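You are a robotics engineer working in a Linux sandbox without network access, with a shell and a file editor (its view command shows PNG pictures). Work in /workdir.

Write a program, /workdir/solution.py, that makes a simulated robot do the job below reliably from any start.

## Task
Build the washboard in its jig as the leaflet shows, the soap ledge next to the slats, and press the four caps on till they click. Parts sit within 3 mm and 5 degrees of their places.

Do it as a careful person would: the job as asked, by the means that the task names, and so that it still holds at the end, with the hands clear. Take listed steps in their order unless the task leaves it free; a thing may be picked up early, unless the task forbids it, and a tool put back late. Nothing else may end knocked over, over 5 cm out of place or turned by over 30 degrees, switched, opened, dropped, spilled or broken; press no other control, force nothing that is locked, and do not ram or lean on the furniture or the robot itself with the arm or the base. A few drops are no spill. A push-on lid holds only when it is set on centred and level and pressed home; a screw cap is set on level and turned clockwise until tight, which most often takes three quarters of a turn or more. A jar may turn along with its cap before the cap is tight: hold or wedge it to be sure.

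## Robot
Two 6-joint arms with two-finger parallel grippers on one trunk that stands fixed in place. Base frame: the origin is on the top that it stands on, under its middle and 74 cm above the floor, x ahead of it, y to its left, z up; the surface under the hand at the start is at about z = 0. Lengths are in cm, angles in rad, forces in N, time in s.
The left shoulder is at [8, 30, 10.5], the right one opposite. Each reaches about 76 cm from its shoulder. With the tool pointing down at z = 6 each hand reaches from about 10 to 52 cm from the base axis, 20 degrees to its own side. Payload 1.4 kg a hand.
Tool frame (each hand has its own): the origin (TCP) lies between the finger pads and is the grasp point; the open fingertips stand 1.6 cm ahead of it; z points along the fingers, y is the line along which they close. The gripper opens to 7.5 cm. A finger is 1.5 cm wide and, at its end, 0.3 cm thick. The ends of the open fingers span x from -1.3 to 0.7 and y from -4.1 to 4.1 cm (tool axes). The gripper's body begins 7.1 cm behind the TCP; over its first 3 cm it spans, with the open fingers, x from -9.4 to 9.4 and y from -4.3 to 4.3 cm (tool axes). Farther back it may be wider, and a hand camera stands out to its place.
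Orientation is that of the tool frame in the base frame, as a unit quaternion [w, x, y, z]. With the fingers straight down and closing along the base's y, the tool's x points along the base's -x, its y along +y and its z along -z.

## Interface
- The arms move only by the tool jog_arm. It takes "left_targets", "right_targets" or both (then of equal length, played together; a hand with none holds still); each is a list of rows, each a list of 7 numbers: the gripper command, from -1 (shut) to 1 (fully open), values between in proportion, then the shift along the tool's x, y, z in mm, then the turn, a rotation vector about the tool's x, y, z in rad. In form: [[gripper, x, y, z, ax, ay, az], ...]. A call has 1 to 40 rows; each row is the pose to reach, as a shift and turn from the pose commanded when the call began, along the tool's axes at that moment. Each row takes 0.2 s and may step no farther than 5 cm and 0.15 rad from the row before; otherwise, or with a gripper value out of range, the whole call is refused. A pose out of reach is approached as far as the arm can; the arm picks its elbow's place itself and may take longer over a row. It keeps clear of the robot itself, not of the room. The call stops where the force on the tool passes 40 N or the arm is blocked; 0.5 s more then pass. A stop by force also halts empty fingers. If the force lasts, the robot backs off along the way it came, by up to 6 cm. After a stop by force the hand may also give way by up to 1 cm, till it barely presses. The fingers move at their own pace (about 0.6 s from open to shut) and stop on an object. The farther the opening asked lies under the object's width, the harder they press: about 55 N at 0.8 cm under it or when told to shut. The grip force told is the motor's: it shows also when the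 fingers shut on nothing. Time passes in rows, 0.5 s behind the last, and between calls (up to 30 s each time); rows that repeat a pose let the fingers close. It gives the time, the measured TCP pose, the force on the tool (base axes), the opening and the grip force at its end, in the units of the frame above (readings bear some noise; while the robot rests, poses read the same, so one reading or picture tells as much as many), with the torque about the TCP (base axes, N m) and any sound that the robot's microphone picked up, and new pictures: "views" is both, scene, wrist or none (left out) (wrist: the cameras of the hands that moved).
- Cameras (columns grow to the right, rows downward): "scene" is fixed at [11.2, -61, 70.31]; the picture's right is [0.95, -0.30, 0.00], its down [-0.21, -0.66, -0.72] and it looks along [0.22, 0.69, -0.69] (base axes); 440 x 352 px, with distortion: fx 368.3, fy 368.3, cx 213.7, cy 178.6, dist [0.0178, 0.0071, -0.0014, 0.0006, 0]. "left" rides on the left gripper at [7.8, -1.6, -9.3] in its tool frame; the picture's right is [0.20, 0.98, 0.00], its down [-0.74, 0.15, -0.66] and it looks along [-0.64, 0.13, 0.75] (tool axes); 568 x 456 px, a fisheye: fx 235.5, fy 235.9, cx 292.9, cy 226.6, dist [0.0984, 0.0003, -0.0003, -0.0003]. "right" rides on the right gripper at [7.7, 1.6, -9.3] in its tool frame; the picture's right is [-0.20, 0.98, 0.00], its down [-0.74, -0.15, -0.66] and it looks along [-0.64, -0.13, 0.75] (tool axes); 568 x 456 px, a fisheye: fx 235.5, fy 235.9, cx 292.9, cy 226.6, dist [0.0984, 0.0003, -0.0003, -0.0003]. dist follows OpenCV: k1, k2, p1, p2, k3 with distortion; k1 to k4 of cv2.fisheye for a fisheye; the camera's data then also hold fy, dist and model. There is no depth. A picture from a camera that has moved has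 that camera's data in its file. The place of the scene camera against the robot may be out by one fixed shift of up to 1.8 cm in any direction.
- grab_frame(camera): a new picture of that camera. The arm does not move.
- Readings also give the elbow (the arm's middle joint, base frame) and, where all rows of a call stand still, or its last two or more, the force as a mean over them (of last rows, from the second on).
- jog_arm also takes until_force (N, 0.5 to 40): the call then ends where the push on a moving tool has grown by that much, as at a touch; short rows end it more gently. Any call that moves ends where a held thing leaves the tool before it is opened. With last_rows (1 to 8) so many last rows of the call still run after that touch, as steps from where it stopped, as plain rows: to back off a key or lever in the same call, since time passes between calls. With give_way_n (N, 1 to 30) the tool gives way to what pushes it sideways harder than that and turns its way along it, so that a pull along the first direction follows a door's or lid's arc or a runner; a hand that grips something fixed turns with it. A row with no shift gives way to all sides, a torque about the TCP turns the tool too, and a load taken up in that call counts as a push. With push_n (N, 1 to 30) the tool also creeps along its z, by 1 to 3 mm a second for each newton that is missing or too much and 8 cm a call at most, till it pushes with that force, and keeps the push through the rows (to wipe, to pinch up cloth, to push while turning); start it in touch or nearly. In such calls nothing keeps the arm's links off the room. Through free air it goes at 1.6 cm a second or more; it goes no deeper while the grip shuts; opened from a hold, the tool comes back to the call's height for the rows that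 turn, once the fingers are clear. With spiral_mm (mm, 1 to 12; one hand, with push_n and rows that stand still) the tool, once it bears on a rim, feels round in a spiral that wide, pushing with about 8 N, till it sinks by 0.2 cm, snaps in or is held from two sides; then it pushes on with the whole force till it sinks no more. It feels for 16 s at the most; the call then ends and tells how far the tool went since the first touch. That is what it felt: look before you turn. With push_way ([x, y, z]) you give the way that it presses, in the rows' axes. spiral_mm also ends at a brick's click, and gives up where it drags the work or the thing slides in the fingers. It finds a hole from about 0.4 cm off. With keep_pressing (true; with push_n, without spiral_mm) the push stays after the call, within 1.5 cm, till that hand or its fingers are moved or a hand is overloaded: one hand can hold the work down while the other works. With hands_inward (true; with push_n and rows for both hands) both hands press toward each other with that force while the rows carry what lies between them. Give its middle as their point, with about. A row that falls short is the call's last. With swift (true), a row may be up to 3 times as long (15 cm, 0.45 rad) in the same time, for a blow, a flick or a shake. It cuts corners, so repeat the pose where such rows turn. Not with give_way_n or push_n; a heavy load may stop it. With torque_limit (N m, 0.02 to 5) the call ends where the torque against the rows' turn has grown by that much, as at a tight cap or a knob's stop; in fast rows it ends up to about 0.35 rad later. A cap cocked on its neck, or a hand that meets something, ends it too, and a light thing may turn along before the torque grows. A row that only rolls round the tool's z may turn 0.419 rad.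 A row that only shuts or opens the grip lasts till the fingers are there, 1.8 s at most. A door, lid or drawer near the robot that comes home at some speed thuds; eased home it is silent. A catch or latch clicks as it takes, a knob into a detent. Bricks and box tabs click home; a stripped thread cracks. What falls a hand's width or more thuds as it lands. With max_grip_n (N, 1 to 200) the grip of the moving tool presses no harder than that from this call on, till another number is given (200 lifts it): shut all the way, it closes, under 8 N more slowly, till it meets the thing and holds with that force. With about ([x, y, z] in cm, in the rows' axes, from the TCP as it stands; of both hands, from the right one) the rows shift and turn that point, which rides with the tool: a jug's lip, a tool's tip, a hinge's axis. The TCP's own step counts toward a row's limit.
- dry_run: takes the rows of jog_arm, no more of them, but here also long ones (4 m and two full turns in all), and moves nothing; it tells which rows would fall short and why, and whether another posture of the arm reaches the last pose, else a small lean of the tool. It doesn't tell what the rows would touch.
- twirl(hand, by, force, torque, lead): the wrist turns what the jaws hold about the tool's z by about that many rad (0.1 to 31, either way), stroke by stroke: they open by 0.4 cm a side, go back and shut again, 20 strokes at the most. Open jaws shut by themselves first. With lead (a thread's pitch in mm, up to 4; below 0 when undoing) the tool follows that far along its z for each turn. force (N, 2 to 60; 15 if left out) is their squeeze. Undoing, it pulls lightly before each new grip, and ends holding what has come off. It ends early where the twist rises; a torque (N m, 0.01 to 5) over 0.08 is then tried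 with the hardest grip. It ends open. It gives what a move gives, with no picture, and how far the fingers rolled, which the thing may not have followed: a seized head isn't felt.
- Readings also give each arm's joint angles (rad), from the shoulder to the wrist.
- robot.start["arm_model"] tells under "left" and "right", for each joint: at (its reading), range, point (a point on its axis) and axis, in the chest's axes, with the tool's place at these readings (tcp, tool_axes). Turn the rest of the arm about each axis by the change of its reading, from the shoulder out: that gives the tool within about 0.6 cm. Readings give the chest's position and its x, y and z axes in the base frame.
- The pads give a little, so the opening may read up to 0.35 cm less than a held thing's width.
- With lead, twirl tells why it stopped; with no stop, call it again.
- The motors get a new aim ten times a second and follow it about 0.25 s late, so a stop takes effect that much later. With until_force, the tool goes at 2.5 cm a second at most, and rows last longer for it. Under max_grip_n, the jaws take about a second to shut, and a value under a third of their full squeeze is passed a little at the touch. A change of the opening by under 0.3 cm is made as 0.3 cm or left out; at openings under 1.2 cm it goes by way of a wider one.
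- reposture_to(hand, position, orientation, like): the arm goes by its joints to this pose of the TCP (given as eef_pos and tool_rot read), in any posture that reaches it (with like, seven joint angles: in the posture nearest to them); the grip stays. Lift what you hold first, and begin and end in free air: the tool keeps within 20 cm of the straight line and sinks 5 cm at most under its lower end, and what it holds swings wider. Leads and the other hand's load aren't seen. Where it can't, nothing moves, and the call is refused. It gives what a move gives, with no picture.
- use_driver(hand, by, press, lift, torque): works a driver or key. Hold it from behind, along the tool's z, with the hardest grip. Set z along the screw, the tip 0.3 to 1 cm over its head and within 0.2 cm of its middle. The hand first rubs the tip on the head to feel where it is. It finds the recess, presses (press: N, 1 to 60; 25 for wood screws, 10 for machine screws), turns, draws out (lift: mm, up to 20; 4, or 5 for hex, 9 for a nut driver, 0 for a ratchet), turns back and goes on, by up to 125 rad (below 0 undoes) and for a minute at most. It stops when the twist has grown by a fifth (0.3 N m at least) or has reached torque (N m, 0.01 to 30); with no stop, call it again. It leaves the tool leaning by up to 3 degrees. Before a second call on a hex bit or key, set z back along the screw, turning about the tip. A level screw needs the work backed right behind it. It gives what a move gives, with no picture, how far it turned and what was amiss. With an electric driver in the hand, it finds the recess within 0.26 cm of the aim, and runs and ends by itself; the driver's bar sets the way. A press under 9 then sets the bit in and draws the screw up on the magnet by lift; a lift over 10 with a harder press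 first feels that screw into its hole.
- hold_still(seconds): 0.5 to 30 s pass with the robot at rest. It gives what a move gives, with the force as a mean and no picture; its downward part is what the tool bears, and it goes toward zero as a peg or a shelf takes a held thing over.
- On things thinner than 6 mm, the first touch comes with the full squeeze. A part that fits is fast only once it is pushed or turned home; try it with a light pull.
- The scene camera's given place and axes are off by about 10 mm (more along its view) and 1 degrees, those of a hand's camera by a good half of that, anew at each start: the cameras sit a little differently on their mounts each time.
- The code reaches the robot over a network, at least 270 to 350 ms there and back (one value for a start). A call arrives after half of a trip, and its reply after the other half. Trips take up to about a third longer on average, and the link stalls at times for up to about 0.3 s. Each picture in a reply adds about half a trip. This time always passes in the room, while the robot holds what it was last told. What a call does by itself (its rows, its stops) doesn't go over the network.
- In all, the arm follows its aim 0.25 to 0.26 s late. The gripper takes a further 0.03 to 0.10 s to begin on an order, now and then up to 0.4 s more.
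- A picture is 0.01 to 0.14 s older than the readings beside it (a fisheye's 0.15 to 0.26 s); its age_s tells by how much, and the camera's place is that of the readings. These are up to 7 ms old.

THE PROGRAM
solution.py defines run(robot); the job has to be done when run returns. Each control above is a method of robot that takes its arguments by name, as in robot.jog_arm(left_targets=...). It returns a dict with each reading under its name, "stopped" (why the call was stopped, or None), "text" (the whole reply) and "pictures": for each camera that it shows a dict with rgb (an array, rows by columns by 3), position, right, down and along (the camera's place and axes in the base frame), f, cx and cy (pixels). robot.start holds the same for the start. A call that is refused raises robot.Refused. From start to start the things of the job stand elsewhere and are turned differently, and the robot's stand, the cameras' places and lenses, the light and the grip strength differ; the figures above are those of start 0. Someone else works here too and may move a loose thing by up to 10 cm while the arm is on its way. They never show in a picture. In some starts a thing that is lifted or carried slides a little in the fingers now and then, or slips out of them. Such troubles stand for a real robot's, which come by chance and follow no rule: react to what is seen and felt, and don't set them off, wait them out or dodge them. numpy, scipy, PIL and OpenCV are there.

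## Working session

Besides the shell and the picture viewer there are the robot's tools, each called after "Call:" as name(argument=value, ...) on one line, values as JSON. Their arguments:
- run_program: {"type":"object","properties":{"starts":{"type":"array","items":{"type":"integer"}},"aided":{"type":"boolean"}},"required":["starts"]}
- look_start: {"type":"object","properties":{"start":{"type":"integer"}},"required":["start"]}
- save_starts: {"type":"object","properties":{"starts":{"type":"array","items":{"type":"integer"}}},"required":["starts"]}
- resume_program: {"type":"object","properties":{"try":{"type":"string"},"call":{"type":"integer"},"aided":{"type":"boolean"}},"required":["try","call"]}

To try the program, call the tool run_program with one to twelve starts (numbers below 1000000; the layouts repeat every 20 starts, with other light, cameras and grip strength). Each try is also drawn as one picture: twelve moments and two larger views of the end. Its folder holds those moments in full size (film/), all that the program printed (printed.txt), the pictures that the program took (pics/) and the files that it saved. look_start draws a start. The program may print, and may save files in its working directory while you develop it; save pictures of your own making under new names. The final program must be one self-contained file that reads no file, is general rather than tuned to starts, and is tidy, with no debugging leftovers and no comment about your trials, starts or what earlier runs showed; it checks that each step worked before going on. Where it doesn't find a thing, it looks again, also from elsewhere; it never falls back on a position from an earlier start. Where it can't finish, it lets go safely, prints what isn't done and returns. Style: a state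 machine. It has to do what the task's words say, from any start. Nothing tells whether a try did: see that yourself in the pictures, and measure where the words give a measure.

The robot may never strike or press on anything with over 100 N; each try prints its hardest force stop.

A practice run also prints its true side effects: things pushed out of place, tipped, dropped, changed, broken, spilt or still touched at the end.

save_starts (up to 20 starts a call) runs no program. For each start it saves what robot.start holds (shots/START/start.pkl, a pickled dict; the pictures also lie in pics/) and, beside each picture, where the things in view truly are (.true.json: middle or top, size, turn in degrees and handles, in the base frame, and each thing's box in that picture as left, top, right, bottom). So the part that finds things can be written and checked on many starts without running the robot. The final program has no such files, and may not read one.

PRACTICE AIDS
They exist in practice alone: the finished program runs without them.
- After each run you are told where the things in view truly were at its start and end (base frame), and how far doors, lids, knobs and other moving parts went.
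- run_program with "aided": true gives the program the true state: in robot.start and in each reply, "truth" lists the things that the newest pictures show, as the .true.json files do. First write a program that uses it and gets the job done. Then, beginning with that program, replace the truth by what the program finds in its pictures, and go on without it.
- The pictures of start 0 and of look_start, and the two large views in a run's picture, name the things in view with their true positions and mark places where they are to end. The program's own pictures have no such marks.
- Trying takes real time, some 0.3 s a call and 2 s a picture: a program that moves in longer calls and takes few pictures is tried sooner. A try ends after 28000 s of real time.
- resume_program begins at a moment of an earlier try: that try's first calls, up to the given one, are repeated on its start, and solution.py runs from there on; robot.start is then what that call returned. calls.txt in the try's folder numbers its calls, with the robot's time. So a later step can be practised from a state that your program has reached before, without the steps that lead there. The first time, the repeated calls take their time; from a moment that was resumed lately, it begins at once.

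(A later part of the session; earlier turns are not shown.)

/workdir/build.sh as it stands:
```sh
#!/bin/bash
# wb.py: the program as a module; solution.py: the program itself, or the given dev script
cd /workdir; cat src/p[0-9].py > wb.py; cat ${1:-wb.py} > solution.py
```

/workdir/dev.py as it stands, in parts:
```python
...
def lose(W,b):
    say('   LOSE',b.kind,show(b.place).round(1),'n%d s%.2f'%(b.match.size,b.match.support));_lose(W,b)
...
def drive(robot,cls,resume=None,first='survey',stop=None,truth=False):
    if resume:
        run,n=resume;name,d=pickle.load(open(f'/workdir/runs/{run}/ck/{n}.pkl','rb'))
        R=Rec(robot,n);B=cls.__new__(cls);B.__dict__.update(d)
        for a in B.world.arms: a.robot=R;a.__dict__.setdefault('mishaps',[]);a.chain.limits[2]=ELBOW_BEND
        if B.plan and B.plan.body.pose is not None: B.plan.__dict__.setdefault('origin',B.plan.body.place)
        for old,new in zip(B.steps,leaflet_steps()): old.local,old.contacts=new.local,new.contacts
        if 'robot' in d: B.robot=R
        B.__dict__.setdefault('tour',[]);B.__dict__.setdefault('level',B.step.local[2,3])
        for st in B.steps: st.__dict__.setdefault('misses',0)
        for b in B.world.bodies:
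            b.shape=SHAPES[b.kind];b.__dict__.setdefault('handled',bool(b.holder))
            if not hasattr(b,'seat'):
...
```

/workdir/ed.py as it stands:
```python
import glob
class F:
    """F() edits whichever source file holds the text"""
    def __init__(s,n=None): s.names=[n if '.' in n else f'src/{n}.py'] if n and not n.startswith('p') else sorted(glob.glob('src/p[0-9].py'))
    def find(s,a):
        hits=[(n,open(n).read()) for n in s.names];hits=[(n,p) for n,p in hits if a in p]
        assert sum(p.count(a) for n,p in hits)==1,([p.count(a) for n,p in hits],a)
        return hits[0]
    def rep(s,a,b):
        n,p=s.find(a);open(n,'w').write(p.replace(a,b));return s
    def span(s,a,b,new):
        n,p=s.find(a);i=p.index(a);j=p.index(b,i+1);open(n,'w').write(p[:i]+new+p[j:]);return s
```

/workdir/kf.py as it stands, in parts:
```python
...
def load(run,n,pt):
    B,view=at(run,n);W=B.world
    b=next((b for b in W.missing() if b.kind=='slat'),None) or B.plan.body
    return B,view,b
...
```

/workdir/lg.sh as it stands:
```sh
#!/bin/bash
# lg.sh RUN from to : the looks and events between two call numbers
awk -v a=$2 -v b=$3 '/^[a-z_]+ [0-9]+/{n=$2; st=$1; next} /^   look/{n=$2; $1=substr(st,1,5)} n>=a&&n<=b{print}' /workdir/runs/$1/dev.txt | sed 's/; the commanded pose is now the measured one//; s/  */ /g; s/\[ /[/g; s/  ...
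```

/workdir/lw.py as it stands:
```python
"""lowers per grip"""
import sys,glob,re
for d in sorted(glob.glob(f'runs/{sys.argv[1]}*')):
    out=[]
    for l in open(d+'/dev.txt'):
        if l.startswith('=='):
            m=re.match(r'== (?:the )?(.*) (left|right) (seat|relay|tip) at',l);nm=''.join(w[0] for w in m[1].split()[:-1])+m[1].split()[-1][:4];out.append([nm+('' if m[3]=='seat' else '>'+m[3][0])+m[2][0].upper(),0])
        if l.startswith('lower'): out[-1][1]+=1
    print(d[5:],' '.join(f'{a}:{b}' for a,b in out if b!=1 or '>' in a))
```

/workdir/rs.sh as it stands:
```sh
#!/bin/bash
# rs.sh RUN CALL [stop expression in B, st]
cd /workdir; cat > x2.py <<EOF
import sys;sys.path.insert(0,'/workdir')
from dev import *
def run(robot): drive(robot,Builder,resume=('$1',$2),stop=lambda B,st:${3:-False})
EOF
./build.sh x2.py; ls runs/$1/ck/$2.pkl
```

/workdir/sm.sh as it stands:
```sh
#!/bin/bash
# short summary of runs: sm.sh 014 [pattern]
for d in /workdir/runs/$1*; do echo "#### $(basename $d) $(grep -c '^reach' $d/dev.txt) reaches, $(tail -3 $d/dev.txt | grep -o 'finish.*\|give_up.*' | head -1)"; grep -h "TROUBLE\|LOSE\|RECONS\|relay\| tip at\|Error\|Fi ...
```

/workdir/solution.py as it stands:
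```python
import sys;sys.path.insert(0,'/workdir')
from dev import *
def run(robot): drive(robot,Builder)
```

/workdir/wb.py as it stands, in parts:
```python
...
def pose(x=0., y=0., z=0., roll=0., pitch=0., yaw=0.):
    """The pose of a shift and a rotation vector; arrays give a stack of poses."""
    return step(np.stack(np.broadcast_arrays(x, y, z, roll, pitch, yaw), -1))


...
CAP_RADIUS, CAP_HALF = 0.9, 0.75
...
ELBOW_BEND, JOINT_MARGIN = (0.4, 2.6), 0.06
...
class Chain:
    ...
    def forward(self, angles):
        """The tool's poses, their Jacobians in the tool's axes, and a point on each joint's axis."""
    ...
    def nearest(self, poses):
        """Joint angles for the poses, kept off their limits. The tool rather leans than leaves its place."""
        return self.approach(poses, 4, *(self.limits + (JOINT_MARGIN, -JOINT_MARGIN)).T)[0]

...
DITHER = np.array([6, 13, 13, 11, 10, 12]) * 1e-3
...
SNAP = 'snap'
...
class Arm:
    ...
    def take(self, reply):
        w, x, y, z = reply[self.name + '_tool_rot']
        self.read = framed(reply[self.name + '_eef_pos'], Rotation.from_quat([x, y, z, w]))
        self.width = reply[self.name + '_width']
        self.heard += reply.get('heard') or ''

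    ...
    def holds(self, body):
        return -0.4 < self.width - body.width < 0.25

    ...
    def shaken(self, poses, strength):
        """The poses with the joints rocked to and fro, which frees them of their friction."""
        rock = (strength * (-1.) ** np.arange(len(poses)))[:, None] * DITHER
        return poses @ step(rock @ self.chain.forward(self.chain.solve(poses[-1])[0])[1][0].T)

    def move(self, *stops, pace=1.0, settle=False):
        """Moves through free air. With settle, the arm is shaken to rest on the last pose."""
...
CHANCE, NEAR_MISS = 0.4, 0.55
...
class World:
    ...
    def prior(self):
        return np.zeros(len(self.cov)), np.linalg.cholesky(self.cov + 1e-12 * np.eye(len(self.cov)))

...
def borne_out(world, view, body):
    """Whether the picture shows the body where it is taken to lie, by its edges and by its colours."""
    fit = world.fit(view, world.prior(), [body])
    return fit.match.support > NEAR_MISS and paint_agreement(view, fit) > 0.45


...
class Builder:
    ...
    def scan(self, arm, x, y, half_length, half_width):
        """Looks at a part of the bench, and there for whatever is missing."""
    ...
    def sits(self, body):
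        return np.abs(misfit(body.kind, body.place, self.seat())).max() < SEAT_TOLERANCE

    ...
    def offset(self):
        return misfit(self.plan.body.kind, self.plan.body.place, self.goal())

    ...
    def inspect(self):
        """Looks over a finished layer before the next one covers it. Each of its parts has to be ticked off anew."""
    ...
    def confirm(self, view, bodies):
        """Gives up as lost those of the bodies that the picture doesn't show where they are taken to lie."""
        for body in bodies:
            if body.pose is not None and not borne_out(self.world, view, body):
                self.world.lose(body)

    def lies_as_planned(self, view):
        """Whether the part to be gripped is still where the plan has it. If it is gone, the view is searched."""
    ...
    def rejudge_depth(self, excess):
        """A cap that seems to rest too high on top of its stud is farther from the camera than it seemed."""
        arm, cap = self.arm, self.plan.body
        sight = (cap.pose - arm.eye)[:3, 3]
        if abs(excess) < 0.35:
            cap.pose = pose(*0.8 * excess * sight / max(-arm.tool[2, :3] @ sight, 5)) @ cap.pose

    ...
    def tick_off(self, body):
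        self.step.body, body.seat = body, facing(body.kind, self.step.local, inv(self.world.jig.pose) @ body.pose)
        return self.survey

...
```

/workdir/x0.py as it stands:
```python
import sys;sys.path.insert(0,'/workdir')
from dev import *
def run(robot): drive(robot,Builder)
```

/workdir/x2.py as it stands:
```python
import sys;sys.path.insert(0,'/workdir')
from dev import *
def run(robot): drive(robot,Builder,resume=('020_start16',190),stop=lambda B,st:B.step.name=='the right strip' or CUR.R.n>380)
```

```bash
cd /workdir && grep -n "^== the left strip\|^== the far left" runs/029_start8/dev.txt; W=150 ./lg.sh 029_start8 225 345 | grep -v "^reach\|^exami"
```

```text
268:== the left strip left seat at [38.4 21.   1.6  0.   0.1  2.8] cost 2.0 grip [  1.4  -0.    2.   -0.  -24.   -0. ] t 728.5
319:== the left strip left seat at [41.7 16.2  1.7  3.8  0.2 -1.2] cost 1.6 grip [ -4.7   0.    2.    0.  -30.    0. ] t 959.3
347:== the far left cap right relay at [ 26.6 -39.2   1.5   0.    0.1   0.8] cost 1.0 grip [  0.1  -0.1   1.2  -0.   -0.  -45. ] t 1030.4
367:== the far left cap left seat at [26.1 -3.9  2.5  0.1  0.  -0.1] cost 1.1 grip [ -0.5   0.3   1.3   0.  -24.  -30. ] t 1091.5
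carry 234 l strip n193 s.63 off [-2.65 41.42 -.74 -.09 .87 3.88] G [.02 -0. .05 .11 .03 -.18] j65 s.76
carry 236 l strip n230 s.62 off [-.28 .12 2.78 .37 .18 -.31] G [.02 -0. .05 .11 .03 -.18] j129 s.79
align 238 l strip n229 s.60 off [-.08 .03 2.14 -.07 .03 -.09] G [.02 -0. .05 .11 .03 -.18] j130 s.78
lower 242 l strip n221 s.64 off [-.04 .01 .49 -.01 .02 -.31] G [.02 -0. .05 .11 .03 -.18] j133 s.75
check 246 l strip n181 s.70 off [-.12 -.1 .08 -.65 .34 .08] j127 s.75
== the left strip left seat at [38.4 21. 1.6 0. .1 2.8] cost 2.0 grip [1.4 -0. 2. -0. -24. -0.] t 728.5
carry 257 l strip n201 s.68 off [-2.26 16.31 -.69 2.5 .42 4.09] G [-.22 -0. .01 -.41 .06 -.22] j150 s.64
carry 259 l strip n219 s.56 off [-.01 .23 3.04 .17 -.03 -.31] G [-.22 -0. .01 -.41 .06 -.22] j45 s.77
align 261 l strip n198 s.60 off [1.71 0. 2.19 .02 1.85 .65] G [1.47 -.04 .04 -.33 1.71 .42] j42 s.45
align 263 l strip n198 s.64 off [-.58 .01 2.06 .2 1.34 0.] G [.98 -.05 .08 -.29 2.79 .51] j7 s.60
lower 267 l strip n205 s.65 off [-.98 -.14 1.9 -.96 .72 -.57] G [-.3 -.09 .36 -.37 5.12 .22] j38 s.23
align 269 l strip n214 s.59 off [-.07 .06 2.2 .12 -.03 -.04] G [-.3 -.09 .36 -.37 5.12 .22] j10 s.78
lower 273 l strip n203 s.68 off [-.33 -.13 1.13 -.7 .27 -.13] G [-.54 -.12 .5 -.64 5.79 .17] j5 s.65
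align 275 l strip n209 s.61 off [.02 -.06 2.27 -.08 -.02 .15] G [-.54 -.12 .5 -.64 5.79 .17] j10 s.75
lower 279 l strip n187 s.70 off [1.4 -.3 1.94 -.97 .38 -.19] G [.1 -.13 .52 -.62 8.75 .07] j9 s.57
align 281 l strip n197 s.64 off [-.43 .03 2.05 .16 .36 -.3] G [-.31 -.13 .6 -.56 9.09 .05] j7 s.59
align 283 l strip n196 s.63 off [-0. .02 2.11 .11 .07 .11] G [-.31 -.13 .6 -.56 9.09 .05] j10 s.52
lower 287 l strip n181 s.71 off [.36 -.36 1.98 -1.18 .23 -.35] G [-.47 -.15 .75 -.62 11.24 -.01] j7 s.55
align 289 l strip n185 s.62 off [.09 .04 2.19 -.06 -.09 .13] G [-.47 -.15 .75 -.62 11.24 -.01] j9 s.50
lower 293 l strip n175 s.70 off [.39 -.38 1.99 -1.11 .28 .29] G [-.69 -.17 .94 -.69 13.83 .05] j8 s.65
align 295 l strip n179 s.63 off [.06 .02 2.08 .08 .04 .21] G [-.69 -.17 .94 -.69 13.83 .05] j8 s.66
lower 299 l strip n171 s.71 off [1.41 -.42 1.92 -1.33 .11 .27] G [-.05 -.2 .89 -.74 16.51 .08] j0 s.00
 TROUBLE the left strip, lower: the part does not go in
carry 301 l strip n158 s.59 off [-.49 -11.99 4.77 -1.19 .65 -.03] G [-.05 -.2 .89 -.74 16.51 .08] j11 s.50
carry 303 l strip n163 s.61 off [-.16 .12 1.69 -.05 .21 -.11] G [-.05 -.2 .89 -.74 16.51 .08] j90 s.73
align 305 l strip n160 s.67 off [.04 .12 .77 .03 -.08 .12] G [-.05 -.2 .89 -.74 16.51 .08] j84 s.77
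lower 307 l strip n160 s.74 off [-.35 .03 .11 -.04 .29 .08] G [-.43 -.2 1.04 -.6 16.83 .1] j84 s.77
check 311 l strip n167 s.77 off [-.28 .2 .07 3.74 .22 .02] j101 s.77
== the left strip left seat at [41.7 16.2 1.7 3.8 .2 -1.2] cost 1.6 grip [-4.7 0. 2. 0. -30. 0.] t 959.3
carry 322 l strip n210 s.56 off [1.54 12.07 -.78 4.12 .97 -.12] G [-0. -.03 -.16 -.41 -.11 -.21] j101 s.78
carry 324 l strip n226 s.57 off [.01 -.09 2.95 .16 .2 .29] G [-0. -.03 -.16 -.41 -.11 -.21] j55 s.72
align 326 l strip n226 s.56 off [-.12 .07 2.14 .19 .21 -.21] G [-0. -.03 -.16 -.41 -.11 -.21] j65 s.69
lower 330 l strip n221 s.57 off [.02 -.02 .39 -.29 .63 -.19] G [-.01 -.03 -.2 -.64 .61 -.2] j131 s.64
check 334 l strip n186 s.60 off [.02 .04 -.08 .02 -.37 -.07] j112 s.76
inspe 336 l
== the far left cap right relay at [26.6 -39.2 1.5 0. .1 .8] cost 1.0 grip [.1 -.1 1.2 -0. -0. -45.] t 1030.4
```

```bash
cd /workdir && cat > e1.py <<'EOF'
from ed import F
f=F()
f.rep('''ELBOW_BEND, JOINT_MARGIN = (0.4, 2.6), 0.06
''','''ELBOW_STRAIGHT, ELBOW_BEND, JOINT_MARGIN = 0.25, (0.4, 2.6), 0.06
''')
f.rep('''        slack = np.minimum(angles - self.limits[:, 0], self.limits[:, 1] - angles).min(1)
''','''        slack = np.minimum((angles - self.limits[:, 0]) * (1, 1, 0.5, 1, 1, 1), self.limits[:, 1] - angles).min(1)
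''')
f.rep('''        """Joint angles for the poses, and their slack from the limits and the arms' feet (below 0 if out of reach)."""
''','''        """Joint angles for the poses, and their slack from the limits and the arms' feet (below 0 if out of reach).

        The elbow's slack counts half, as a nearly straight elbow has little reach left.
        """
''')
f.span('''    def shaken(self''','''    def move(self''','''    def shaken(self, poses, strength):
        """The poses, kept within reach, with the joints rocked to and fro, which frees them of their friction."""
        rock = (strength * (-1.) ** np.arange(len(poses)))[:, None] * DITHER
        return self.chain.forward(self.chain.nearest(poses) + rock)[0]

''')
f.rep('''        self.width = reply[self.name + '_width']
''','''        self.width, self.elbow = reply[self.name + '_width'], reply[self.name + '_joint angles'][3]
''')
f.rep('''    def grip(self, opening):''','''    def bend_elbow(self):
        """Brings an elbow that was pushed past straight back to its usual side, drawing the hand up and in."""
        target = pose(*0.1 * (self.chain.points[0] - self.read[:3, 3])[:2], 4) @ self.read
        x, y, z, w = Rotation.from_matrix(target[:3, :3]).as_quat().tolist()
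        like = np.insert(self.chain.nearest(target[None])[0], 2, 0).tolist()
        self.take(self.robot.reposture_to(hand=self.name, position=target[:3, 3].tolist(), orientation=[w, x, y, z],
                                          like=like))
        self.command = target

    def grip(self, opening):''')
f.rep('''        if body and not arm.holds(body):
            world.lose(body)
        elif body and body.kind == 'cap' and self.plan.purpose == 'seat' and SNAP in arm.heard:
            return self.release
        elif body:
''','''        if body and not arm.holds(body):
            world.lose(body)
        elif body and body.kind == 'cap' and self.plan.purpose == 'seat' and SNAP in arm.heard:
            return self.release
        if arm.elbow < ELBOW_STRAIGHT:
            arm.bend_elbow()
        if arm.load:
''')
f.rep('''        if self.offset()[:, 2].max() < drop + 0.3 or (step.kind == 'cap' and SNAP in arm.heard):
            return self.press if step.kind == 'cap' else self.release
''','''        offset = self.offset()
        down, beside = offset[:, 2].max() < entry - 0.5, np.linalg.norm(offset[:, :2].mean(0)) > CAP_RADIUS
        if step.kind == 'cap' and (SNAP in arm.heard or (down and not beside)):
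            return self.press
        if step.kind != 'cap' and down:
            return self.release
''')
f.rep('''            self.rejudge_depth(self.offset()[:, 2].mean() - entry)''','''            self.rejudge_depth(offset[:, 2].mean() - entry)''')
f.span('''    def inspect(self):''','''    def lies_as_planned''','''    def inspect(self):
        """Looks over a finished layer before the next one covers it. A part that isn't there is to do again."""
        world = self.world
        view = self.scan(self.arm, *world.jig.pose[:2, 3], 17, 12)
        for step in self.steps:
            if step.local[2, 3] == self.level and not borne_out(world, view, step.body, 0.3):
                world.lose(step.body)
                step.body.seat = step.body = None
        self.level = self.step.local[2, 3]
        return self.survey

''')
f.rep('''        self.confirm(view, [body])
''','''        if body.pose is not None and not borne_out(world, view, body, NEAR_MISS):
            world.lose(body)
''')
f.rep('''def borne_out(world, view, body):
    """Whether the picture shows the body where it is taken to lie, by its edges and by its colours."""
    fit = world.fit(view, world.prior(), [body])
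    return fit.match.support > NEAR_MISS and''','''def borne_out(world, view, body, support):
    """Whether the picture shows the body where it is taken to lie, by so much of its edges and by its colours."""
    fit = world.fit(view, world.prior(), [body])
    return fit.match.support > support and''')
f.rep('''            if step.kind != 'cap' and self.sits(body):
                return self.tick_off(body)
''','''            if self.built_in(body):
                return self.tick_off(body)
''')
f.rep('''    def goal(self):''','''    def built_in(self, body):
        """Whether the step needs no more doing. Sight doesn't tell that of a cap."""
        return body.kind != 'cap' and self.sits(body)

    def goal(self):''')
f.rep('''        if self.lies_as_planned(view):
            return self.hover''','''        if self.lies_as_planned(view) and not self.built_in(body):
            return self.hover''')
EOF
python e1.py && sed -i "s/a.chain.limits\[2\]=ELBOW_BEND/a.chain.limits[2]=ELBOW_BEND;a.take(robot.start)/" dev.py && ./rs.sh 029_start13 303 && python -c "import wb"
```

```text
runs/029_start13/ck/303.pkl
```

Call:
resume_program(try="029_start13", call=303)

```text
start 13: the program ran to its end; ended at 1225 s after 126 calls; force stops 0; side effects: none; picture: runs/030_start13/film.png
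truly, at the start (base frame, cm): notched stile middle [37.9, 27.7, 3.3], turned -95.0 degrees; cover strip middle [38.3, 32.9, 2.1], turned -95.0 degrees; notched stile middle [37.0, 17.3, 3.3], turned -95.0 degrees; cover strip middle [37.5, 22.5, 2.1], turned -95.0 degrees; ribbed slat middle [26.2, -25.0, 2.4], turned -90.0 degrees; ribbed slat middle [30.6, -25.0, 2.4], turned -90.0 degrees; ribbed slat middle [35.0, -25.0, 2.4], turned -90.0 degrees; ribbed slat middle [39.4, -25.0, 2.4], turned -90.0 degrees; ribbed slat middle [43.8, -25.0, 2.4], turned -90.0 degrees; name board middle [50.1, -25.0, 2.4], turned -90.0 degrees; stud cap middle [27.8, -37.8, 1.6], turned 90.0 degrees; stud cap middle [32.8, -37.8, 1.6], turned 90.0 degrees; stud cap middle [38.8, -36.5, 1.6], turned -22.0 degrees; stud cap middle [42.5, -35.8, 1.6], turned -173.0 degrees; slat board middle [38.8, -28.0, 0.8], turned -90.0 degrees; stile board middle [37.7, 25.1, 0.8], turned -95.0 degrees
truly, at the end (base frame, cm): notched stile middle [38.5, 5.3, 3.5], turned -90.0 degrees; cover strip middle [39.7, -9.3, 3.9], turned -90.0 degrees; notched stile middle [38.6, -9.3, 3.5], turned -90.0 degrees; cover strip middle [39.7, 5.3, 3.9], turned -90.0 degrees; ribbed slat middle [30.9, -2.0, 3.4], turned -90.0 degrees; ribbed slat middle [33.9, -2.0, 3.4], turned -90.0 degrees; ribbed slat middle [39.8, -1.9, 3.4], turned -90.0 degrees; ribbed slat middle [42.9, -1.9, 3.4], turned -90.0 degrees; ribbed slat middle [36.9, -1.9, 3.4], turned -90.0 degrees; name board middle [47.3, -1.9, 3.4], turned -90.0 degrees; stud cap middle [28.2, -9.3, 5.1], turned 89.0 degrees; stud cap middle [51.4, -9.3, 5.1], turned 90.0 degrees; stud cap middle [28.1, 5.3, 5.1], turned -19.0 degrees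; stud cap middle [51.3, 5.3, 5.1], turned -175.0 degrees; slat board middle [38.8, -28.0, 0.8], turned -90.0 degrees; stile board middle [37.7, 25.1, 0.8], turned -95.0 degrees
```

```bash
cd /workdir && ./sm.sh 030; python lw.py 030; python - <<'EOF'
import pickle
L=pickle.load(open('runs/030_start13/log.pkl','rb'))
print(L[1][0],L[1][2]['text'][-900:-300]);print(L[1][2]['right_joint angles'],L[1][2]['right_eef_pos'])
EOF
./build.sh x0.py
```

```text
#### 030_start13 4 reaches, finish 428 cpu 30
1 LOSE stile board [37.9 25. 0. 0.1 0. -5.2] n250 s0.07
1 TROUBLE the far left cap, carry: stopped in row 30 (right hand): the arm was blocked
1 TROUBLE the far left cap, carry: stopped in row 24 (right hand): the arm was blocked
1 TROUBLE The washboard is built.
jog_arm t: 871.0
left_eef_pos: [26.01, 36.88, 14.05]
left_tool_rot: [-0.015, -0.022, 1.0, 0.004]
left_contact_force: [0.2, 0.4, 0.1]
left_wrist_torque: [-0.01, 0.02, 0.01]
left_width: 7.5
left_gripper_force: 0.1
left_joint angles: [-0.272, -0.044, 0.0, 1.812, 1.4, 1.585, -0.229]
left_elbow: [6.82, 30.19, 36.9]
right_eef_pos: [48.94, 5.64, 6.42]
right_tool_rot: [0.201, -0.363, 0.905, 0.092]
right_contact_force: [2.0, 1.8, -0.5]
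right_wrist_torque: [-0.09, 0.09, -0.01]
right_width: 1.67
right_gr
[0.682, 1.285, 0.0, 0.028, 1.386, 1.517, -0.068] [48.94, 5.64, 6.42]
Traceback (most recent call last):
  File "/workdir/lw.py", line 8, in <module>
    if l.startswith('lower'): out[-1][1]+=1
                              ~~~^^^^
IndexError: list index out of range
```

Call:
run_program(starts=[20,21,22,23,24,25,33,38])

```text
start 20: the program ran to its end; ended at 1176 s after 403 calls; force stops 0; side effects: none; picture: runs/031_start20/film.png
truly, at the start (base frame, cm): notched stile middle [33.6, 33.1, 3.3], turned -87.0 degrees; cover strip middle [38.1, 37.3, 2.1], turned -88.0 degrees; notched stile middle [38.7, 21.7, 3.3], turned -88.0 degrees; cover strip middle [38.5, 26.9, 2.1], turned -88.0 degrees; ribbed slat middle [26.2, -20.0, 2.4], turned -90.0 degrees; ribbed slat middle [30.6, -20.0, 2.4], turned -90.0 degrees; ribbed slat middle [35.0, -20.0, 2.4], turned -90.0 degrees; ribbed slat middle [39.4, -20.0, 2.4], turned -90.0 degrees; ribbed slat middle [43.8, -20.0, 2.4], turned -90.0 degrees; name board middle [50.1, -20.0, 2.4], turned -90.0 degrees; stud cap middle [27.8, -32.8, 1.6], turned 90.0 degrees; stud cap middle [32.8, -32.8, 1.6], turned 90.0 degrees; stud cap middle [41.0, -33.9, 1.6], turned 92.0 degrees; stud cap middle [44.9, -32.8, 1.6], turned 86.0 degrees; stile board middle [38.4, 29.5, 0.8], turned -88.0 degrees; slat board middle [38.8, -23.0, 0.8], turned -90.0 degrees
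truly, at the end (base frame, cm): notched stile middle [38.6, 10.3, 3.5], turned -90.0 degrees; cover strip middle [39.8, -4.3, 3.9], turned -90.0 degrees; notched stile middle [38.6, -4.3, 3.5], turned -90.0 degrees; cover strip middle [39.8, 10.3, 3.9], turned -90.0 degrees; ribbed slat middle [30.8, 3.1, 3.4], turned -90.0 degrees; ribbed slat middle [36.9, 3.1, 3.4], turned -90.0 degrees; ribbed slat middle [42.9, 3.1, 3.4], turned -90.0 degrees; ribbed slat middle [33.9, 3.1, 3.4], turned -90.0 degrees; ribbed slat middle [39.9, 3.1, 3.4], turned -90.0 degrees; name board middle [47.3, 3.1, 3.4], turned -90.0 degrees; stud cap middle [51.4, 10.3, 5.1], turned 90.0 degrees; stud cap middle [28.2, -4.3, 5.1], turned 90.0 degrees; stud cap middle [28.2, 10.3, 5.1], turned 93.0 degrees; stud cap middle [51.4, -4.3, 5.1], turned 89.0 degrees; stile board middle [38.4, 29.5, 0.8], turned -88.0 degrees; slat board middle [38.8, -23.0, 0.8], turned -90.0 degrees

start 21: the program ran to its end; ended at 1326 s after 437 calls; force stops 0; side effects: none; picture: runs/031_start21/film.png
truly, at the start (base frame, cm): notched stile middle [36.2, 20.9, 3.3], turned -93.0 degrees; cover strip middle [36.5, 26.0, 2.1], turned -93.0 degrees; notched stile middle [35.6, 10.5, 3.3], turned -93.0 degrees; cover strip middle [35.9, 15.7, 2.1], turned -93.0 degrees; ribbed slat middle [25.5, -28.9, 2.4], turned -93.0 degrees; ribbed slat middle [29.9, -29.1, 2.4], turned -93.0 degrees; ribbed slat middle [34.3, -29.4, 2.4], turned -93.0 degrees; ribbed slat middle [38.7, -29.6, 2.4], turned -93.0 degrees; ribbed slat middle [43.1, -29.8, 2.4], turned -93.0 degrees; name board middle [49.4, -30.2, 2.4], turned -93.0 degrees; stud cap middle [26.5, -41.8, 1.6],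 turned 87.0 degrees; stud cap middle [31.5, -42.0, 1.6], turned 87.0 degrees; stud cap middle [35.5, -41.2, 1.6], turned -38.0 degrees; stud cap middle [44.3, -49.6, 0.9], turned 143.0 degrees; stile board middle [36.1, 18.3, 0.8], turned -93.0 degrees; teal t-shirt middle [32.2, -69.9, 3.5], its own corners (two of the hem, then the upper outer ends) [[34.7, -75.9, 0.1], [29.9, -70.8, 0.1], [33.3, -59.3, 0.1], [36.1, -67.5, 0.1]], the middle of its top edge [34.3, -68.3, 7.7], 17% lying open
truly, at the end (base frame, cm): notched stile middle [38.6, 0.3, 3.5], turned -90.0 degrees; cover strip middle [39.8, 0.2, 3.9], turned -90.0 degrees; notched stile middle [38.6, -14.3, 3.5], turned -90.0 degrees; cover strip middle [39.8, -14.4, 3.9], turned -90.0 degrees; ribbed slat middle [30.9, -7.0, 3.4], turned -90.0 degrees; ribbed slat middle [33.9, -7.0, 3.4], turned -90.0 degrees; ribbed slat middle [39.9, -7.0, 3.4], turned -90.0 degrees; ribbed slat middle [42.9, -7.0, 3.4], turned -90.0 degrees; ribbed slat middle [36.9, -7.0, 3.4], turned -90.0 degrees; name board middle [47.3, -7.0, 3.4], turned -90.0 degrees; stud cap middle [51.4, -14.3, 5.1], turned 84.0 degrees; stud cap middle [28.2, 0.3, 5.1], turned 88.0 degrees; stud cap middle [51.4, 0.3, 5.1], turned -27.0 degrees; stud cap middle [28.2, -14.3, 5.1], turned 86.0 degrees; slat board middle [38.2, -32.4, 0.8], turned -93.0 degrees; stile board middle [36.1, 18.3, 0.8], turned -93.0 degrees

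start 22: the program ran to its end; ended at 1185 s after 404 calls; force stops 0; side effects: none; picture: runs/031_start22/film.png
truly, at the start (base frame, cm): notched stile middle [27.5, 23.7, 3.3], turned 86.0 degrees; cover strip middle [36.9, 28.7, 2.1], turned -90.0 degrees; notched stile middle [36.9, 13.1, 3.3], turned -90.0 degrees; cover strip middle [36.9, 18.3, 2.1], turned -90.0 degrees; ribbed slat middle [26.2, -30.0, 2.4], turned -90.0 degrees; ribbed slat middle [30.6, -30.0, 2.4], turned -90.0 degrees; ribbed slat middle [35.0, -30.0, 2.4], turned -90.0 degrees; ribbed slat middle [39.4, -30.0, 2.4], turned -90.0 degrees; ribbed slat middle [43.8, -30.0, 2.4], turned -90.0 degrees; name board middle [50.1, -30.0, 2.4], turned -90.0 degrees; stud cap middle [27.8, -42.8, 1.6], turned 90.0 degrees; stud cap middle [32.8, -42.8, 1.6], turned 90.0 degrees; stud cap middle [37.8, -42.8, 1.6], turned 90.0 degrees; stud cap middle [42.8, -42.8, 1.6], turned 90.0 degrees; slat board middle [38.8, -33.0, 0.8], turned -90.0 degrees; stile board middle [36.9, 20.9, 0.8], turned -90.0 degrees
truly, at the end (base frame, cm): notched stile middle [38.5, 0.3, 3.5], turned -90.0 degrees; cover strip middle [39.7, 0.3, 3.9], turned -90.0 degrees; notched stile middle [38.5, -14.3, 3.5], turned -90.0 degrees; cover strip middle [39.7, -14.4, 3.9], turned -90.0 degrees; ribbed slat middle [30.8, -6.9, 3.4], turned -90.0 degrees; ribbed slat middle [33.8, -6.9, 3.4], turned -90.0 degrees; ribbed slat middle [42.8, -6.9, 3.4], turned -90.0 degrees; ribbed slat middle [39.8, -6.9, 3.4], turned -90.0 degrees; ribbed slat middle [36.8, -6.9, 3.4], turned -90.0 degrees; name board middle [47.3, -7.0, 3.4], turned -90.0 degrees; stud cap middle [28.1, -14.3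, 5.1], turned 89.0 degrees; stud cap middle [51.3, -14.3, 5.1], turned 85.0 degrees; stud cap middle [28.1, 0.4, 5.1], turned 91.0 degrees; stud cap middle [51.3, 0.3, 5.1], turned 90.0 degrees; slat board middle [38.8, -33.0, 0.8], turned -90.0 degrees; stile board middle [36.9, 20.9, 0.8], turned -90.0 degrees

start 23: the program ran to its end; ended at 1183 s after 398 calls; force stops 0; side effects: none; picture: runs/031_start23/film.png
truly, at the start (base frame, cm): notched stile middle [35.5, 28.6, 3.3], turned -88.0 degrees; cover strip middle [35.4, 33.8, 2.1], turned -88.0 degrees; notched stile middle [35.9, 18.2, 3.3], turned -88.0 degrees; cover strip middle [35.7, 23.4, 2.1], turned -88.0 degrees; ribbed slat middle [25.8, -24.8, 2.4], turned -91.0 degrees; ribbed slat middle [30.2, -24.8, 2.4], turned -91.0 degrees; ribbed slat middle [34.6, -24.9, 2.4], turned -91.0 degrees; ribbed slat middle [39.0, -25.0, 2.4], turned -91.0 degrees; ribbed slat middle [43.4, -25.0, 2.4], turned -91.0 degrees; name board middle [49.7, -25.1, 2.4], turned -91.0 degrees; stud cap middle [28.4, -36.3, 1.6], turned -147.0 degrees; stud cap middle [32.2, -37.7, 1.6], turned 89.0 degrees; stud cap middle [37.2, -37.7, 1.6], turned 89.0 degrees; stud cap middle [44.4, -38.9, 1.6], turned 22.0 degrees; slat board middle [38.4, -28.0, 0.8], turned -91.0 degrees; stile board middle [35.6, 26.0, 0.8], turned -88.0 degrees
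truly, at the end (base frame, cm): notched stile middle [38.5, 5.3, 3.5], turned -90.0 degrees; cover strip middle [39.7, 5.3, 3.9], turned -90.0 degrees; notched stile middle [38.5, -9.3, 3.5], turned -90.0 degrees; cover strip middle [39.7, -9.3, 3.9], turned -90.0 degrees; ribbed slat middle [30.8, -2.0, 3.4], turned -90.0 degrees; ribbed slat middle [42.8, -2.0, 3.4], turned -90.0 degrees; ribbed slat middle [39.8, -2.0, 3.4], turned -90.0 degrees; ribbed slat middle [36.8, -2.0, 3.4], turned -90.0 degrees; ribbed slat middle [33.8, -2.0, 3.4], turned -90.0 degrees; name board middle [47.3, -2.0, 3.4], turned -90.0 degrees; stud cap middle [51.3, 5.3, 5.1], turned -148.0 degrees; stud cap middle [28.1, -9.3, 5.1], turned 92.0 degrees; stud cap middle [28.1, 5.3, 5.1], turned 80.0 degrees; stud cap middle [51.3, -9.3, 5.1], turned 25.0 degrees; stile board middle [35.6, 26.0, 0.8], turned -88.0 degrees; slat board middle [38.4, -28.0, 0.8], turned -91.0 degrees

start 24: the program ran to its end; ended at 1079 s after 354 calls; force stops 0; side effects: none; picture: runs/031_start24/film.png
truly, at the start (base frame, cm): notched stile middle [32.9, 14.2, 3.3], turned -87.0 degrees; cover strip middle [32.6, 19.4, 2.1], turned -87.0 degrees; notched stile middle [23.1, 1.8, 3.2], turned -89.0 degrees; cover strip middle [33.2, 9.0, 2.1], turned -87.0 degrees; ribbed slat middle [21.2, -35.0, 2.4], turned -90.0 degrees; ribbed slat middle [25.6, -35.0, 2.4], turned -90.0 degrees; ribbed slat middle [30.0, -35.0, 2.4], turned -90.0 degrees; ribbed slat middle [34.4, -35.0, 2.4], turned -90.0 degrees; ribbed slat middle [38.8, -35.0, 2.4], turned -90.0 degrees; name board middle [45.1, -35.0, 2.4], turned -90.0 degrees; stud cap middle [22.8, -47.8, 1.6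], turned 90.0 degrees; stud cap middle [29.2, -46.5, 1.6], turned 140.0 degrees; stud cap middle [32.8, -47.8, 1.6], turned 90.0 degrees; stud cap middle [39.2, -49.3, 1.6], turned 67.0 degrees; teal t-shirt middle [27.2, -74.9, 3.5], its own corners (two of the hem, then the upper outer ends) [[29.7, -80.9, 0.1], [24.9, -75.8, 0.1], [28.3, -64.3, 0.1], [31.1, -72.5, 0.1]], the middle of its top edge [29.3, -73.3, 7.7], 17% lying open; stile board middle [33.0, 11.6, 0.8], turned -87.0 degrees
truly, at the end (base frame, cm): notched stile middle [33.5, -4.7, 3.5], turned -90.0 degrees; cover strip middle [34.7, -4.8, 3.9], turned -90.0 degrees; notched stile middle [33.5, -19.3, 3.5], turned -90.0 degrees; cover strip middle [34.7, -19.3, 3.9], turned -90.0 degrees; ribbed slat middle [25.8, -12.0, 3.4], turned -90.0 degrees; ribbed slat middle [28.8, -12.0, 3.4], turned -90.0 degrees; ribbed slat middle [31.8, -12.0, 3.4], turned -90.0 degrees; ribbed slat middle [34.8, -12.0, 3.4], turned -90.0 degrees; ribbed slat middle [37.8, -12.0, 3.4], turned -90.0 degrees; name board middle [42.2, -12.0, 3.4], turned -90.0 degrees; stud cap middle [23.1, -19.3, 5.1], turned 88.0 degrees; stud cap middle [46.3, -19.3, 5.1], turned 141.0 degrees; stud cap middle [23.1, -4.7, 5.1], turned 92.0 degrees; stud cap middle [46.3, -4.7, 5.1], turned 66.0 degrees; slat board middle [33.8, -38.0, 0.8], turned -90.0 degrees; washboard jig middle [33.5, -12.0, 1.3], turned -90.0 degrees

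start 25: the program ran to its end; ended at 1187 s after 394 calls; force stops 0; side effects: none; picture: runs/031_start25/film.png
truly, at the start (base frame, cm): notched stile middle [36.3, 21.2, 3.3], turned -79.0 degrees; cover strip middle [35.3, 26.3, 2.1], turned -79.0 degrees; notched stile middle [38.2, 11.0, 3.3], turned -79.0 degrees; cover strip middle [37.2, 16.1, 2.1], turned -79.0 degrees; ribbed slat middle [25.8, -29.1, 2.4], turned -92.0 degrees; ribbed slat middle [30.2, -29.3, 2.4], turned -92.0 degrees; ribbed slat middle [34.6, -29.4, 2.4], turned -92.0 degrees; ribbed slat middle [39.0, -29.5, 2.4], turned -92.0 degrees; ribbed slat middle [43.4, -29.6, 2.4], turned -92.0 degrees; name board middle [49.7, -29.8, 2.4], turned -92.0 degrees; stud cap middle [27.1, -42.0, 1.6], turned 88.0 degrees; stud cap middle [32.8, -40.7, 1.6], turned 51.0 degrees; stud cap middle [37.1, -42.2, 1.6], turned 88.0 degrees; stud cap middle [46.8, -42.6, 1.6], turned -101.0 degrees; slat board middle [38.3, -32.5, 0.8], turned -92.0 degrees; stile board middle [36.7, 18.7, 0.8], turned -79.0 degrees
truly, at the end (base frame, cm): notched stile middle [38.6, 0.3, 3.5], turned -90.0 degrees; cover strip middle [39.8, 0.2, 3.9], turned -90.0 degrees; notched stile middle [38.6, -14.3, 3.5], turned -90.0 degrees; cover strip middle [39.8, -14.4, 3.9], turned -90.0 degrees; ribbed slat middle [30.9, -7.0, 3.4], turned -90.0 degrees; ribbed slat middle [36.9, -7.0, 3.4], turned -90.0 degrees; ribbed slat middle [42.9, -7.0, 3.4], turned -90.0 degrees; ribbed slat middle [39.9, -7.1, 3.4], turned -90.0 degrees; ribbed slat middle [33.9, -7.0, 3.4], turned -90.0 degrees; name board middle [47.3, -7.0, 3.4], turned -90.0 degrees; stud cap middle [28.2, -14.3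, 5.1], turned 87.0 degrees; stud cap middle [51.4, -14.3, 5.1], turned 47.0 degrees; stud cap middle [28.2, 0.3, 5.1], turned 88.0 degrees; stud cap middle [51.4, 0.3, 5.1], turned -91.0 degrees; slat board middle [38.3, -32.5, 0.8], turned -92.0 degrees; stile board middle [36.7, 18.7, 0.8], turned -79.0 degrees

start 33: the program ran to its end; ended at 1117 s after 374 calls; force stops 0; side effects: none; picture: runs/031_start33/film.png
truly, at the start (base frame, cm): notched stile middle [37.9, 27.7, 3.3], turned -95.0 degrees; cover strip middle [38.3, 32.9, 2.1], turned -95.0 degrees; notched stile middle [37.0, 17.3, 3.3], turned -95.0 degrees; cover strip middle [37.5, 22.5, 2.1], turned -95.0 degrees; ribbed slat middle [26.2, -25.0, 2.4], turned -90.0 degrees; ribbed slat middle [30.6, -25.0, 2.4], turned -90.0 degrees; ribbed slat middle [35.0, -25.0, 2.4], turned -90.0 degrees; ribbed slat middle [39.4, -25.0, 2.4], turned -90.0 degrees; ribbed slat middle [43.8, -25.0, 2.4], turned -90.0 degrees; name board middle [50.1, -25.0, 2.4], turned -90.0 degrees; stud cap middle [27.8, -37.8, 1.6], turned 90.0 degrees; stud cap middle [32.8, -37.8, 1.6], turned 90.0 degrees; stud cap middle [38.8, -36.5, 1.6], turned -22.0 degrees; stud cap middle [42.5, -35.8, 1.6], turned -173.0 degrees; slat board middle [38.8, -28.0, 0.8], turned -90.0 degrees; stile board middle [37.7, 25.1, 0.8], turned -95.0 degrees
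truly, at the end (base frame, cm): notched stile middle [38.5, 5.3, 3.5], turned -90.0 degrees; cover strip middle [39.8, -9.4, 3.9], turned -90.0 degrees; notched stile middle [38.5, -9.3, 3.5], turned -90.0 degrees; cover strip middle [39.8, 5.3, 3.9], turned -90.0 degrees; ribbed slat middle [30.8, -2.0, 3.4], turned -90.0 degrees; ribbed slat middle [33.8, -2.0, 3.4], turned -90.0 degrees; ribbed slat middle [42.8, -2.0, 3.4], turned -90.0 degrees; ribbed slat middle [39.8, -2.0, 3.4], turned -90.0 degrees; ribbed slat middle [36.8, -2.0, 3.4], turned -90.0 degrees; name board middle [47.3, -2.0, 3.4], turned -90.0 degrees; stud cap middle [51.3, 5.3, 5.1], turned 87.0 degrees; stud cap middle [28.1, -9.3, 5.1], turned 90.0 degrees; stud cap middle [51.3, -9.3, 5.1], turned -176.0 degrees; slat board middle [38.8, -28.0, 0.8], turned -90.0 degrees; stile board middle [37.7, 25.1, 0.8], turned -95.0 degrees; teal t-shirt middle [32.2, -64.9, 3.5], its own corners (two of the hem, then the upper outer ends) [[34.7, -70.9, 0.1], [29.9, -65.8, 0.1], [33.3, -54.3, 0.1], [36.1, -62.5, 0.1]], the middle of its top edge [34.3, -63.3, 7.7], 17% lying open

start 38: the program ran to its end; ended at 1327 s after 450 calls; force stops 0; side effects: none; picture: runs/031_start38/film.png
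truly, at the start (base frame, cm): notched stile middle [27.3, 32.5, 3.3], turned -88.0 degrees; cover strip middle [27.1, 37.7, 2.1], turned -88.0 degrees; notched stile middle [27.6, 22.2, 3.3], turned -88.0 degrees; cover strip middle [27.4, 27.4, 2.1], turned -88.0 degrees; ribbed slat middle [16.2, -20.0, 2.4], turned -90.0 degrees; ribbed slat middle [20.6, -20.0, 2.4], turned -90.0 degrees; ribbed slat middle [25.0, -20.0, 2.4], turned -90.0 degrees; ribbed slat middle [29.4, -20.0, 2.4], turned -90.0 degrees; ribbed slat middle [33.8, -20.0, 2.4], turned -90.0 degrees; name board middle [40.1, -20.0, 2.4], turned -90.0 degrees; stud cap middle [17.8, -32.8, 1.6], turned 90.0 degrees; stud cap middle [22.8, -32.8, 1.6], turned 90.0 degrees; stud cap middle [27.8, -32.8, 1.6], turned 90.0 degrees; stud cap middle [31.9, -32.0, 1.6], turned -95.0 degrees; stile board middle [27.4, 29.9, 0.8], turned -88.0 degrees; slat board middle [28.8, -23.0, 0.8], turned -90.0 degrees
truly, at the end (base frame, cm): notched stile middle [28.5, 10.3, 3.5], turned -90.0 degrees; cover strip middle [29.7, -4.3, 3.9], turned 90.0 degrees; notched stile middle [28.5, -4.3, 3.5], turned -90.0 degrees; cover strip middle [29.7, 10.3, 3.9], turned -90.0 degrees; ribbed slat middle [23.8, 3.0, 3.4], turned -90.0 degrees; ribbed slat middle [20.8, 3.0, 3.4], turned -90.0 degrees; ribbed slat middle [26.8, 3.0, 3.4], turned -90.0 degrees; ribbed slat middle [29.8, 3.0, 3.4], turned -90.0 degrees; ribbed slat middle [32.8, 3.0, 3.4], turned -90.0 degrees; name board middle [37.3, 3.0, 3.4], turned -90.0 degrees; stud cap middle [18.1, -4.3, 5.1], turned 86.0 degrees; stud cap middle [41.3, -4.3, 5.1], turned 76.0 degrees; stud cap middle [41.3, 10.3, 5.1], turned 75.0 degrees; stile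 board middle [27.4, 29.9, 0.8], turned -88.0 degrees; slat board middle [28.8, -23.0, 0.8], turned -90.0 degrees; teal t-shirt middle [22.2, -59.9, 3.5], its own corners (two of the hem, then the upper outer ends) [[24.7, -65.9, 0.1], [19.9, -60.8, 0.1], [23.3, -49.3, 0.1], [26.1, -57.5, 0.1]], the middle of its top edge [24.3, -58.3, 7.7], 17% lying open
```

```bash
cd /workdir; ./sm.sh 031 12 | grep -v "washboard is built"; python lw.py 031; grep -v "^[a-z_]* [0-9]" runs/030_start13/dev.txt | sed 's/  */ /g' | cut -c1-130 | head -24; python - <<'EOF'
import pickle
L=pickle.load(open('runs/030_start13/log.pkl','rb'))
for i,(nm,kw,r) in enumerate(L[:16]):
    if nm!='grab_frame': print(303+i,nm,r['right_joint angles'],r['right_eef_pos'])
EOF
```

```text
#### 031_start20 16 reaches, finish 402 cpu 161
1 RECONSIDER stile [38.3 21.8 1.6 -0.3 -0.1 1.7] n379 s0.72
1 TROUBLE slat 2, carry: stopped in row 6 (right hand): the held thing left the tool
1 LOSE slat [ 38.6 -19.1 6.1 -0.7 0.1 -90.5] n144 s0.68
1 == the far left cap right relay at [ 26.9 -32.7 1.5 -0. 0. -0.1] cost 0.9 grip [ 0.1 0. 1.2 0. 0. 15. ] t 778.7
#### 031_start21 16 reaches, finish 436 cpu 178
1 RECONSIDER name board [ 48.6 -30.4 1.5 4.5 0.4 -93.1] n361 s0.70
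1 == the right strip left relay at [35.4 15.5 1.6 0.6 0. -3.9] cost 0.5 grip [-4.1 0. 1.9 -0. -8. -0. ] t 609.4
1 == the near right cap right tip at [ 43.3 -49.9 0.8 0.2 89.5 57.6] cost 0.9 grip [ -1.1 0. 0.6 -0. -64.5 -0. ] t 1186.8
1 LOSE cap [ 43. -34.3 1.9 -0.4 33.2 59.7] n37 s0.53
#### 031_start22 16 reaches, finish 403 cpu 166
1 == the left stile left relay at [ 28.4 23.3 1.6 -0.5 0. 174.5] cost 1.8 grip [ 2.9 0. 1.9 0. -8. 180. ] t 145.8
1 == the right strip left relay at [37.9 17.7 1.6 0.3 -0. -1.4] cost 0.6 grip [-4.1 0. 1.9 -0. -8. -0. ] t 664.7
#### 031_start23 15 reaches, finish 397 cpu 154
1 RECONSIDER name board [ 50. -25.3 1.6 2.3 0. -90.5] n358 s0.70
1 == the far left cap right relay at [ 28.8 -36.6 1.4 -0. 0.1 1.1] cost 0.9 grip [ 0.1 -0. 1.2 -0. -0. 0. ] t 765.7
#### 031_start24 14 reaches, finish 353 cpu 141
1 RECONSIDER strip [33.7 9.2 1.6 -0.4 -0. 2.4] n201 s0.82
#### 031_start25 15 reaches, finish 393 cpu 153
1 TROUBLE slat 5, carry: stopped in row 6 (right hand): the held thing left the tool
1 LOSE slat [ 24.9 -28.3 6.3 -1. -0.2 -91.4] n161 s0.77
#### 031_start33 15 reaches, finish 373 cpu 150
1 RECONSIDER name board [ 49.6 -25.5 1.6 1.4 0.1 -90.9] n283 s0.78
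1 RECONSIDER slat [ 38.9 -25.3 1.5 -0.9 0.5 -91. ] n163 s0.77
1 RECONSIDER slat [ 43.3 -25.3 1.7 -0.8 3.2 -90.4] n160 s0.71
1 == the far left cap right relay at [ 27.1 -38. 1.5 -0. 0. 0.2] cost 1.0 grip [ 0.1 -0. 1.2 -0. -0. -30. ] t 713.6
#### 031_start38 17 reaches, finish 449 cpu 183
1 TROUBLE slat 5, carry: stopped in row 8 (right hand): the held thing left the tool
1 LOSE slat [ 20.9 -15.2 6.4 -0.4 0.1 -90.5] n147 s0.61
1 RECONSIDER slat [ 21.3 -18.2 1.8 0.2 3.8 -82.9] n149 s0.76
1 == the right strip left relay at [28. 37.8 1.6 -0.2 0.1 1.5] cost 2.8 grip [-3.6 -0. 1.9 -0. 10. 0. ] t 747.9
1 == the near right cap right relay at [ 18.1 -32.9 1.5 -0. 0.3 2.5] cost 2.3 grip [ 0.3 0.3 1.3 0. 10. 45. ] t 1185.2
031_start20 s2R:0 flcap>rR:1 flcapL:2
031_start21 nboarR:2 rstri>rL:1 rstriR:3 flcapR:4 nrcap>tR:1
031_start22 lstil>rL:1 rstri>rL:1
031_start23 rstilL:2 flcap>rR:1 flcapL:3
031_start24 
031_start25 rstilR:2 nboarR:3 s1R:2 s5R:0 s5R:2 lstriL:2
031_start33 flcap>rR:1 flcapL:3
031_start38 rstilL:4 s5R:0 s5R:0 rstri>rL:1 nrcap>rR:1
 LOSE stile board [37.9 25. 0. 0.1 0. -5.2] n250 s0.07
 look 305 r cap n32 s0.58 off [15.08 -5.5 4.16 -0.73 1.54 -0.01] G [ 0.11 0.08 -0. 2.6 -2.63 -0.01] jig n123 s0.30
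 WEAK strip n226 s0.20
 WEAK name board n323 s0.21
 !! 306 stopped in row 30 (right hand): the arm was blocked; the commanded pose is now the measured one None
 TROUBLE the far left cap, carry: stopped in row 30 (right hand): the arm was blocked; the commanded pose is now the measured one
 look 309 r cap n30 s0.68 off [ 7.02 -2.75 12.11 -1.29 0.48 -0.01] G [ 0.11 0.08 -0. 2.6 -2.63 -0.01] jig n144 s0.68
 !! 310 stopped in row 24 (right hand): the arm was blocked; the commanded pose is now the measured one None
 TROUBLE the far left cap, carry: stopped in row 24 (right hand): the arm was blocked; the commanded pose is now the measured one
 look 313 r cap n31 s0.64 off [ 5.55 -5.16 18.08 0.19 -0.54 -0. ] G [ 0.11 0.08 -0. 2.6 -2.63 -0.01] jig n139 s0.76
 look 315 r cap n31 s0.58 off [ 0.73 -0.18 1.84 0.66 -0.43 -0. ] G [ 0.11 0.08 -0. 2.6 -2.63 -0.01] jig n179 s0.75
 look 317 r cap n30 s0.55 off [ 0.38 -0.04 0.71 0.29 -0.56 -0. ] G [ 0.11 0.08 -0. 2.6 -2.63 -0.01] jig n159 s0.68
 look 319 r cap n28 s0.63 off [ 0.18 -0.06 0.76 3.31 -3.59 -0.1 ] G [ 0.07 0.06 0.08 5.96 -6. 0.01] jig n190 s0.64
 look 321 r cap n20 s0.60 off [ 0.08 0.04 -0.03 0.2 -0.04 -0. ] G [ 0.07 0.06 0.08 5.96 -6. 0.01] jig n222 s0.69
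 look 325 r cap n32 s0.79 off [ 0.06 0.01 -0.08 0.22 -0.16 -0. ] jig n174 s0.72
 found stile board [38. 25. 0. 0. 0. -5.3] n387 s0.79
== the far left cap left seat at [32.1 11. 0.7 0.2 -0.2 -0.5] cost 1.6 grip [ -0.5 0.3 1.3 -0. -24. -30. ] t 926.5
 look 328 l cap n27 s0.85 off [ 9.74 -0.52 9.64 18.41 -15.8 73.48] jig n180 s0.44
 WEAK jig n180 s0.44
 look 331 l cap n34 s0.77 off [ 1.07 -0.08 1.97 -0.49 0.13 0.33] jig n387 s0.51
 look 333 l cap n35 s0.60 off [ 0.19 0.11 -0.04 -0.15 -0.05 -0.08] jig n307 s0.56
 look 335 l cap n34 s0.53 off [ 0.17 0.02 -0.01 -0.09 -0.02 -0.05] jig n304 s0.57
 look 338 l cap n32 s0.60 off [-19.58 5.93 -3.11 0.53 -0.18 -0. ] G [-0.14 0.08 -0.06 -0.01 -0.01 -0. ] jig n333 s0.54
 look 340 l cap n34 s0.67 off [0.06 0.08 1.96 0.24 0.23 0. ] G [-0.14 0.08 -0.06 -0.01 -0.01 -0. ] jig n219 s0.55
303 start [0.681, 1.222, 0.0, 0.229, 1.278, 1.515, -0.068] [49.16, 5.73, 4.66]
304 jog_arm [0.682, 1.285, 0.0, 0.028, 1.386, 1.517, -0.068] [48.94, 5.64, 6.42]
306 jog_arm [0.841, 1.216, 0.0, 0.03, 1.435, 1.593, 0.065] [42.59, 10.8, 9.67]
307 reposture_to [0.841, 1.122, 0.0, 0.037, 1.541, 1.593, 0.063] [40.81, 8.8, 13.67]
308 jog_arm [0.833, 1.082, 0.0, 0.061, 1.517, 1.588, 0.044] [41.29, 8.71, 15.2]
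310 jog_arm [0.876, 1.121, 0.0, 0.024, 1.546, 1.599, 0.084] [39.47, 9.98, 14.07]
311 reposture_to [0.874, 0.581, 0.0, 0.829, 1.234, 1.599, 0.082] [36.41, 6.22, 19.13]
312 jog_arm [0.864, 0.63, 0.0, 0.67, 1.328, 1.59, 0.063] [36.89, 6.13, 21.03]
314 jog_arm [1.03, 0.553, 0.0, 1.45, 0.623, 1.655, 0.211] [31.48, 11.49, 5.02]
316 jog_arm [1.038, 0.565, 0.0, 1.477, 0.592, 1.665, 0.223] [31.15, 11.61, 3.92]
318 jog_arm [1.042, 0.571, 0.0, 1.468, 0.606, 1.667, 0.234] [31.03, 11.64, 3.9]
```

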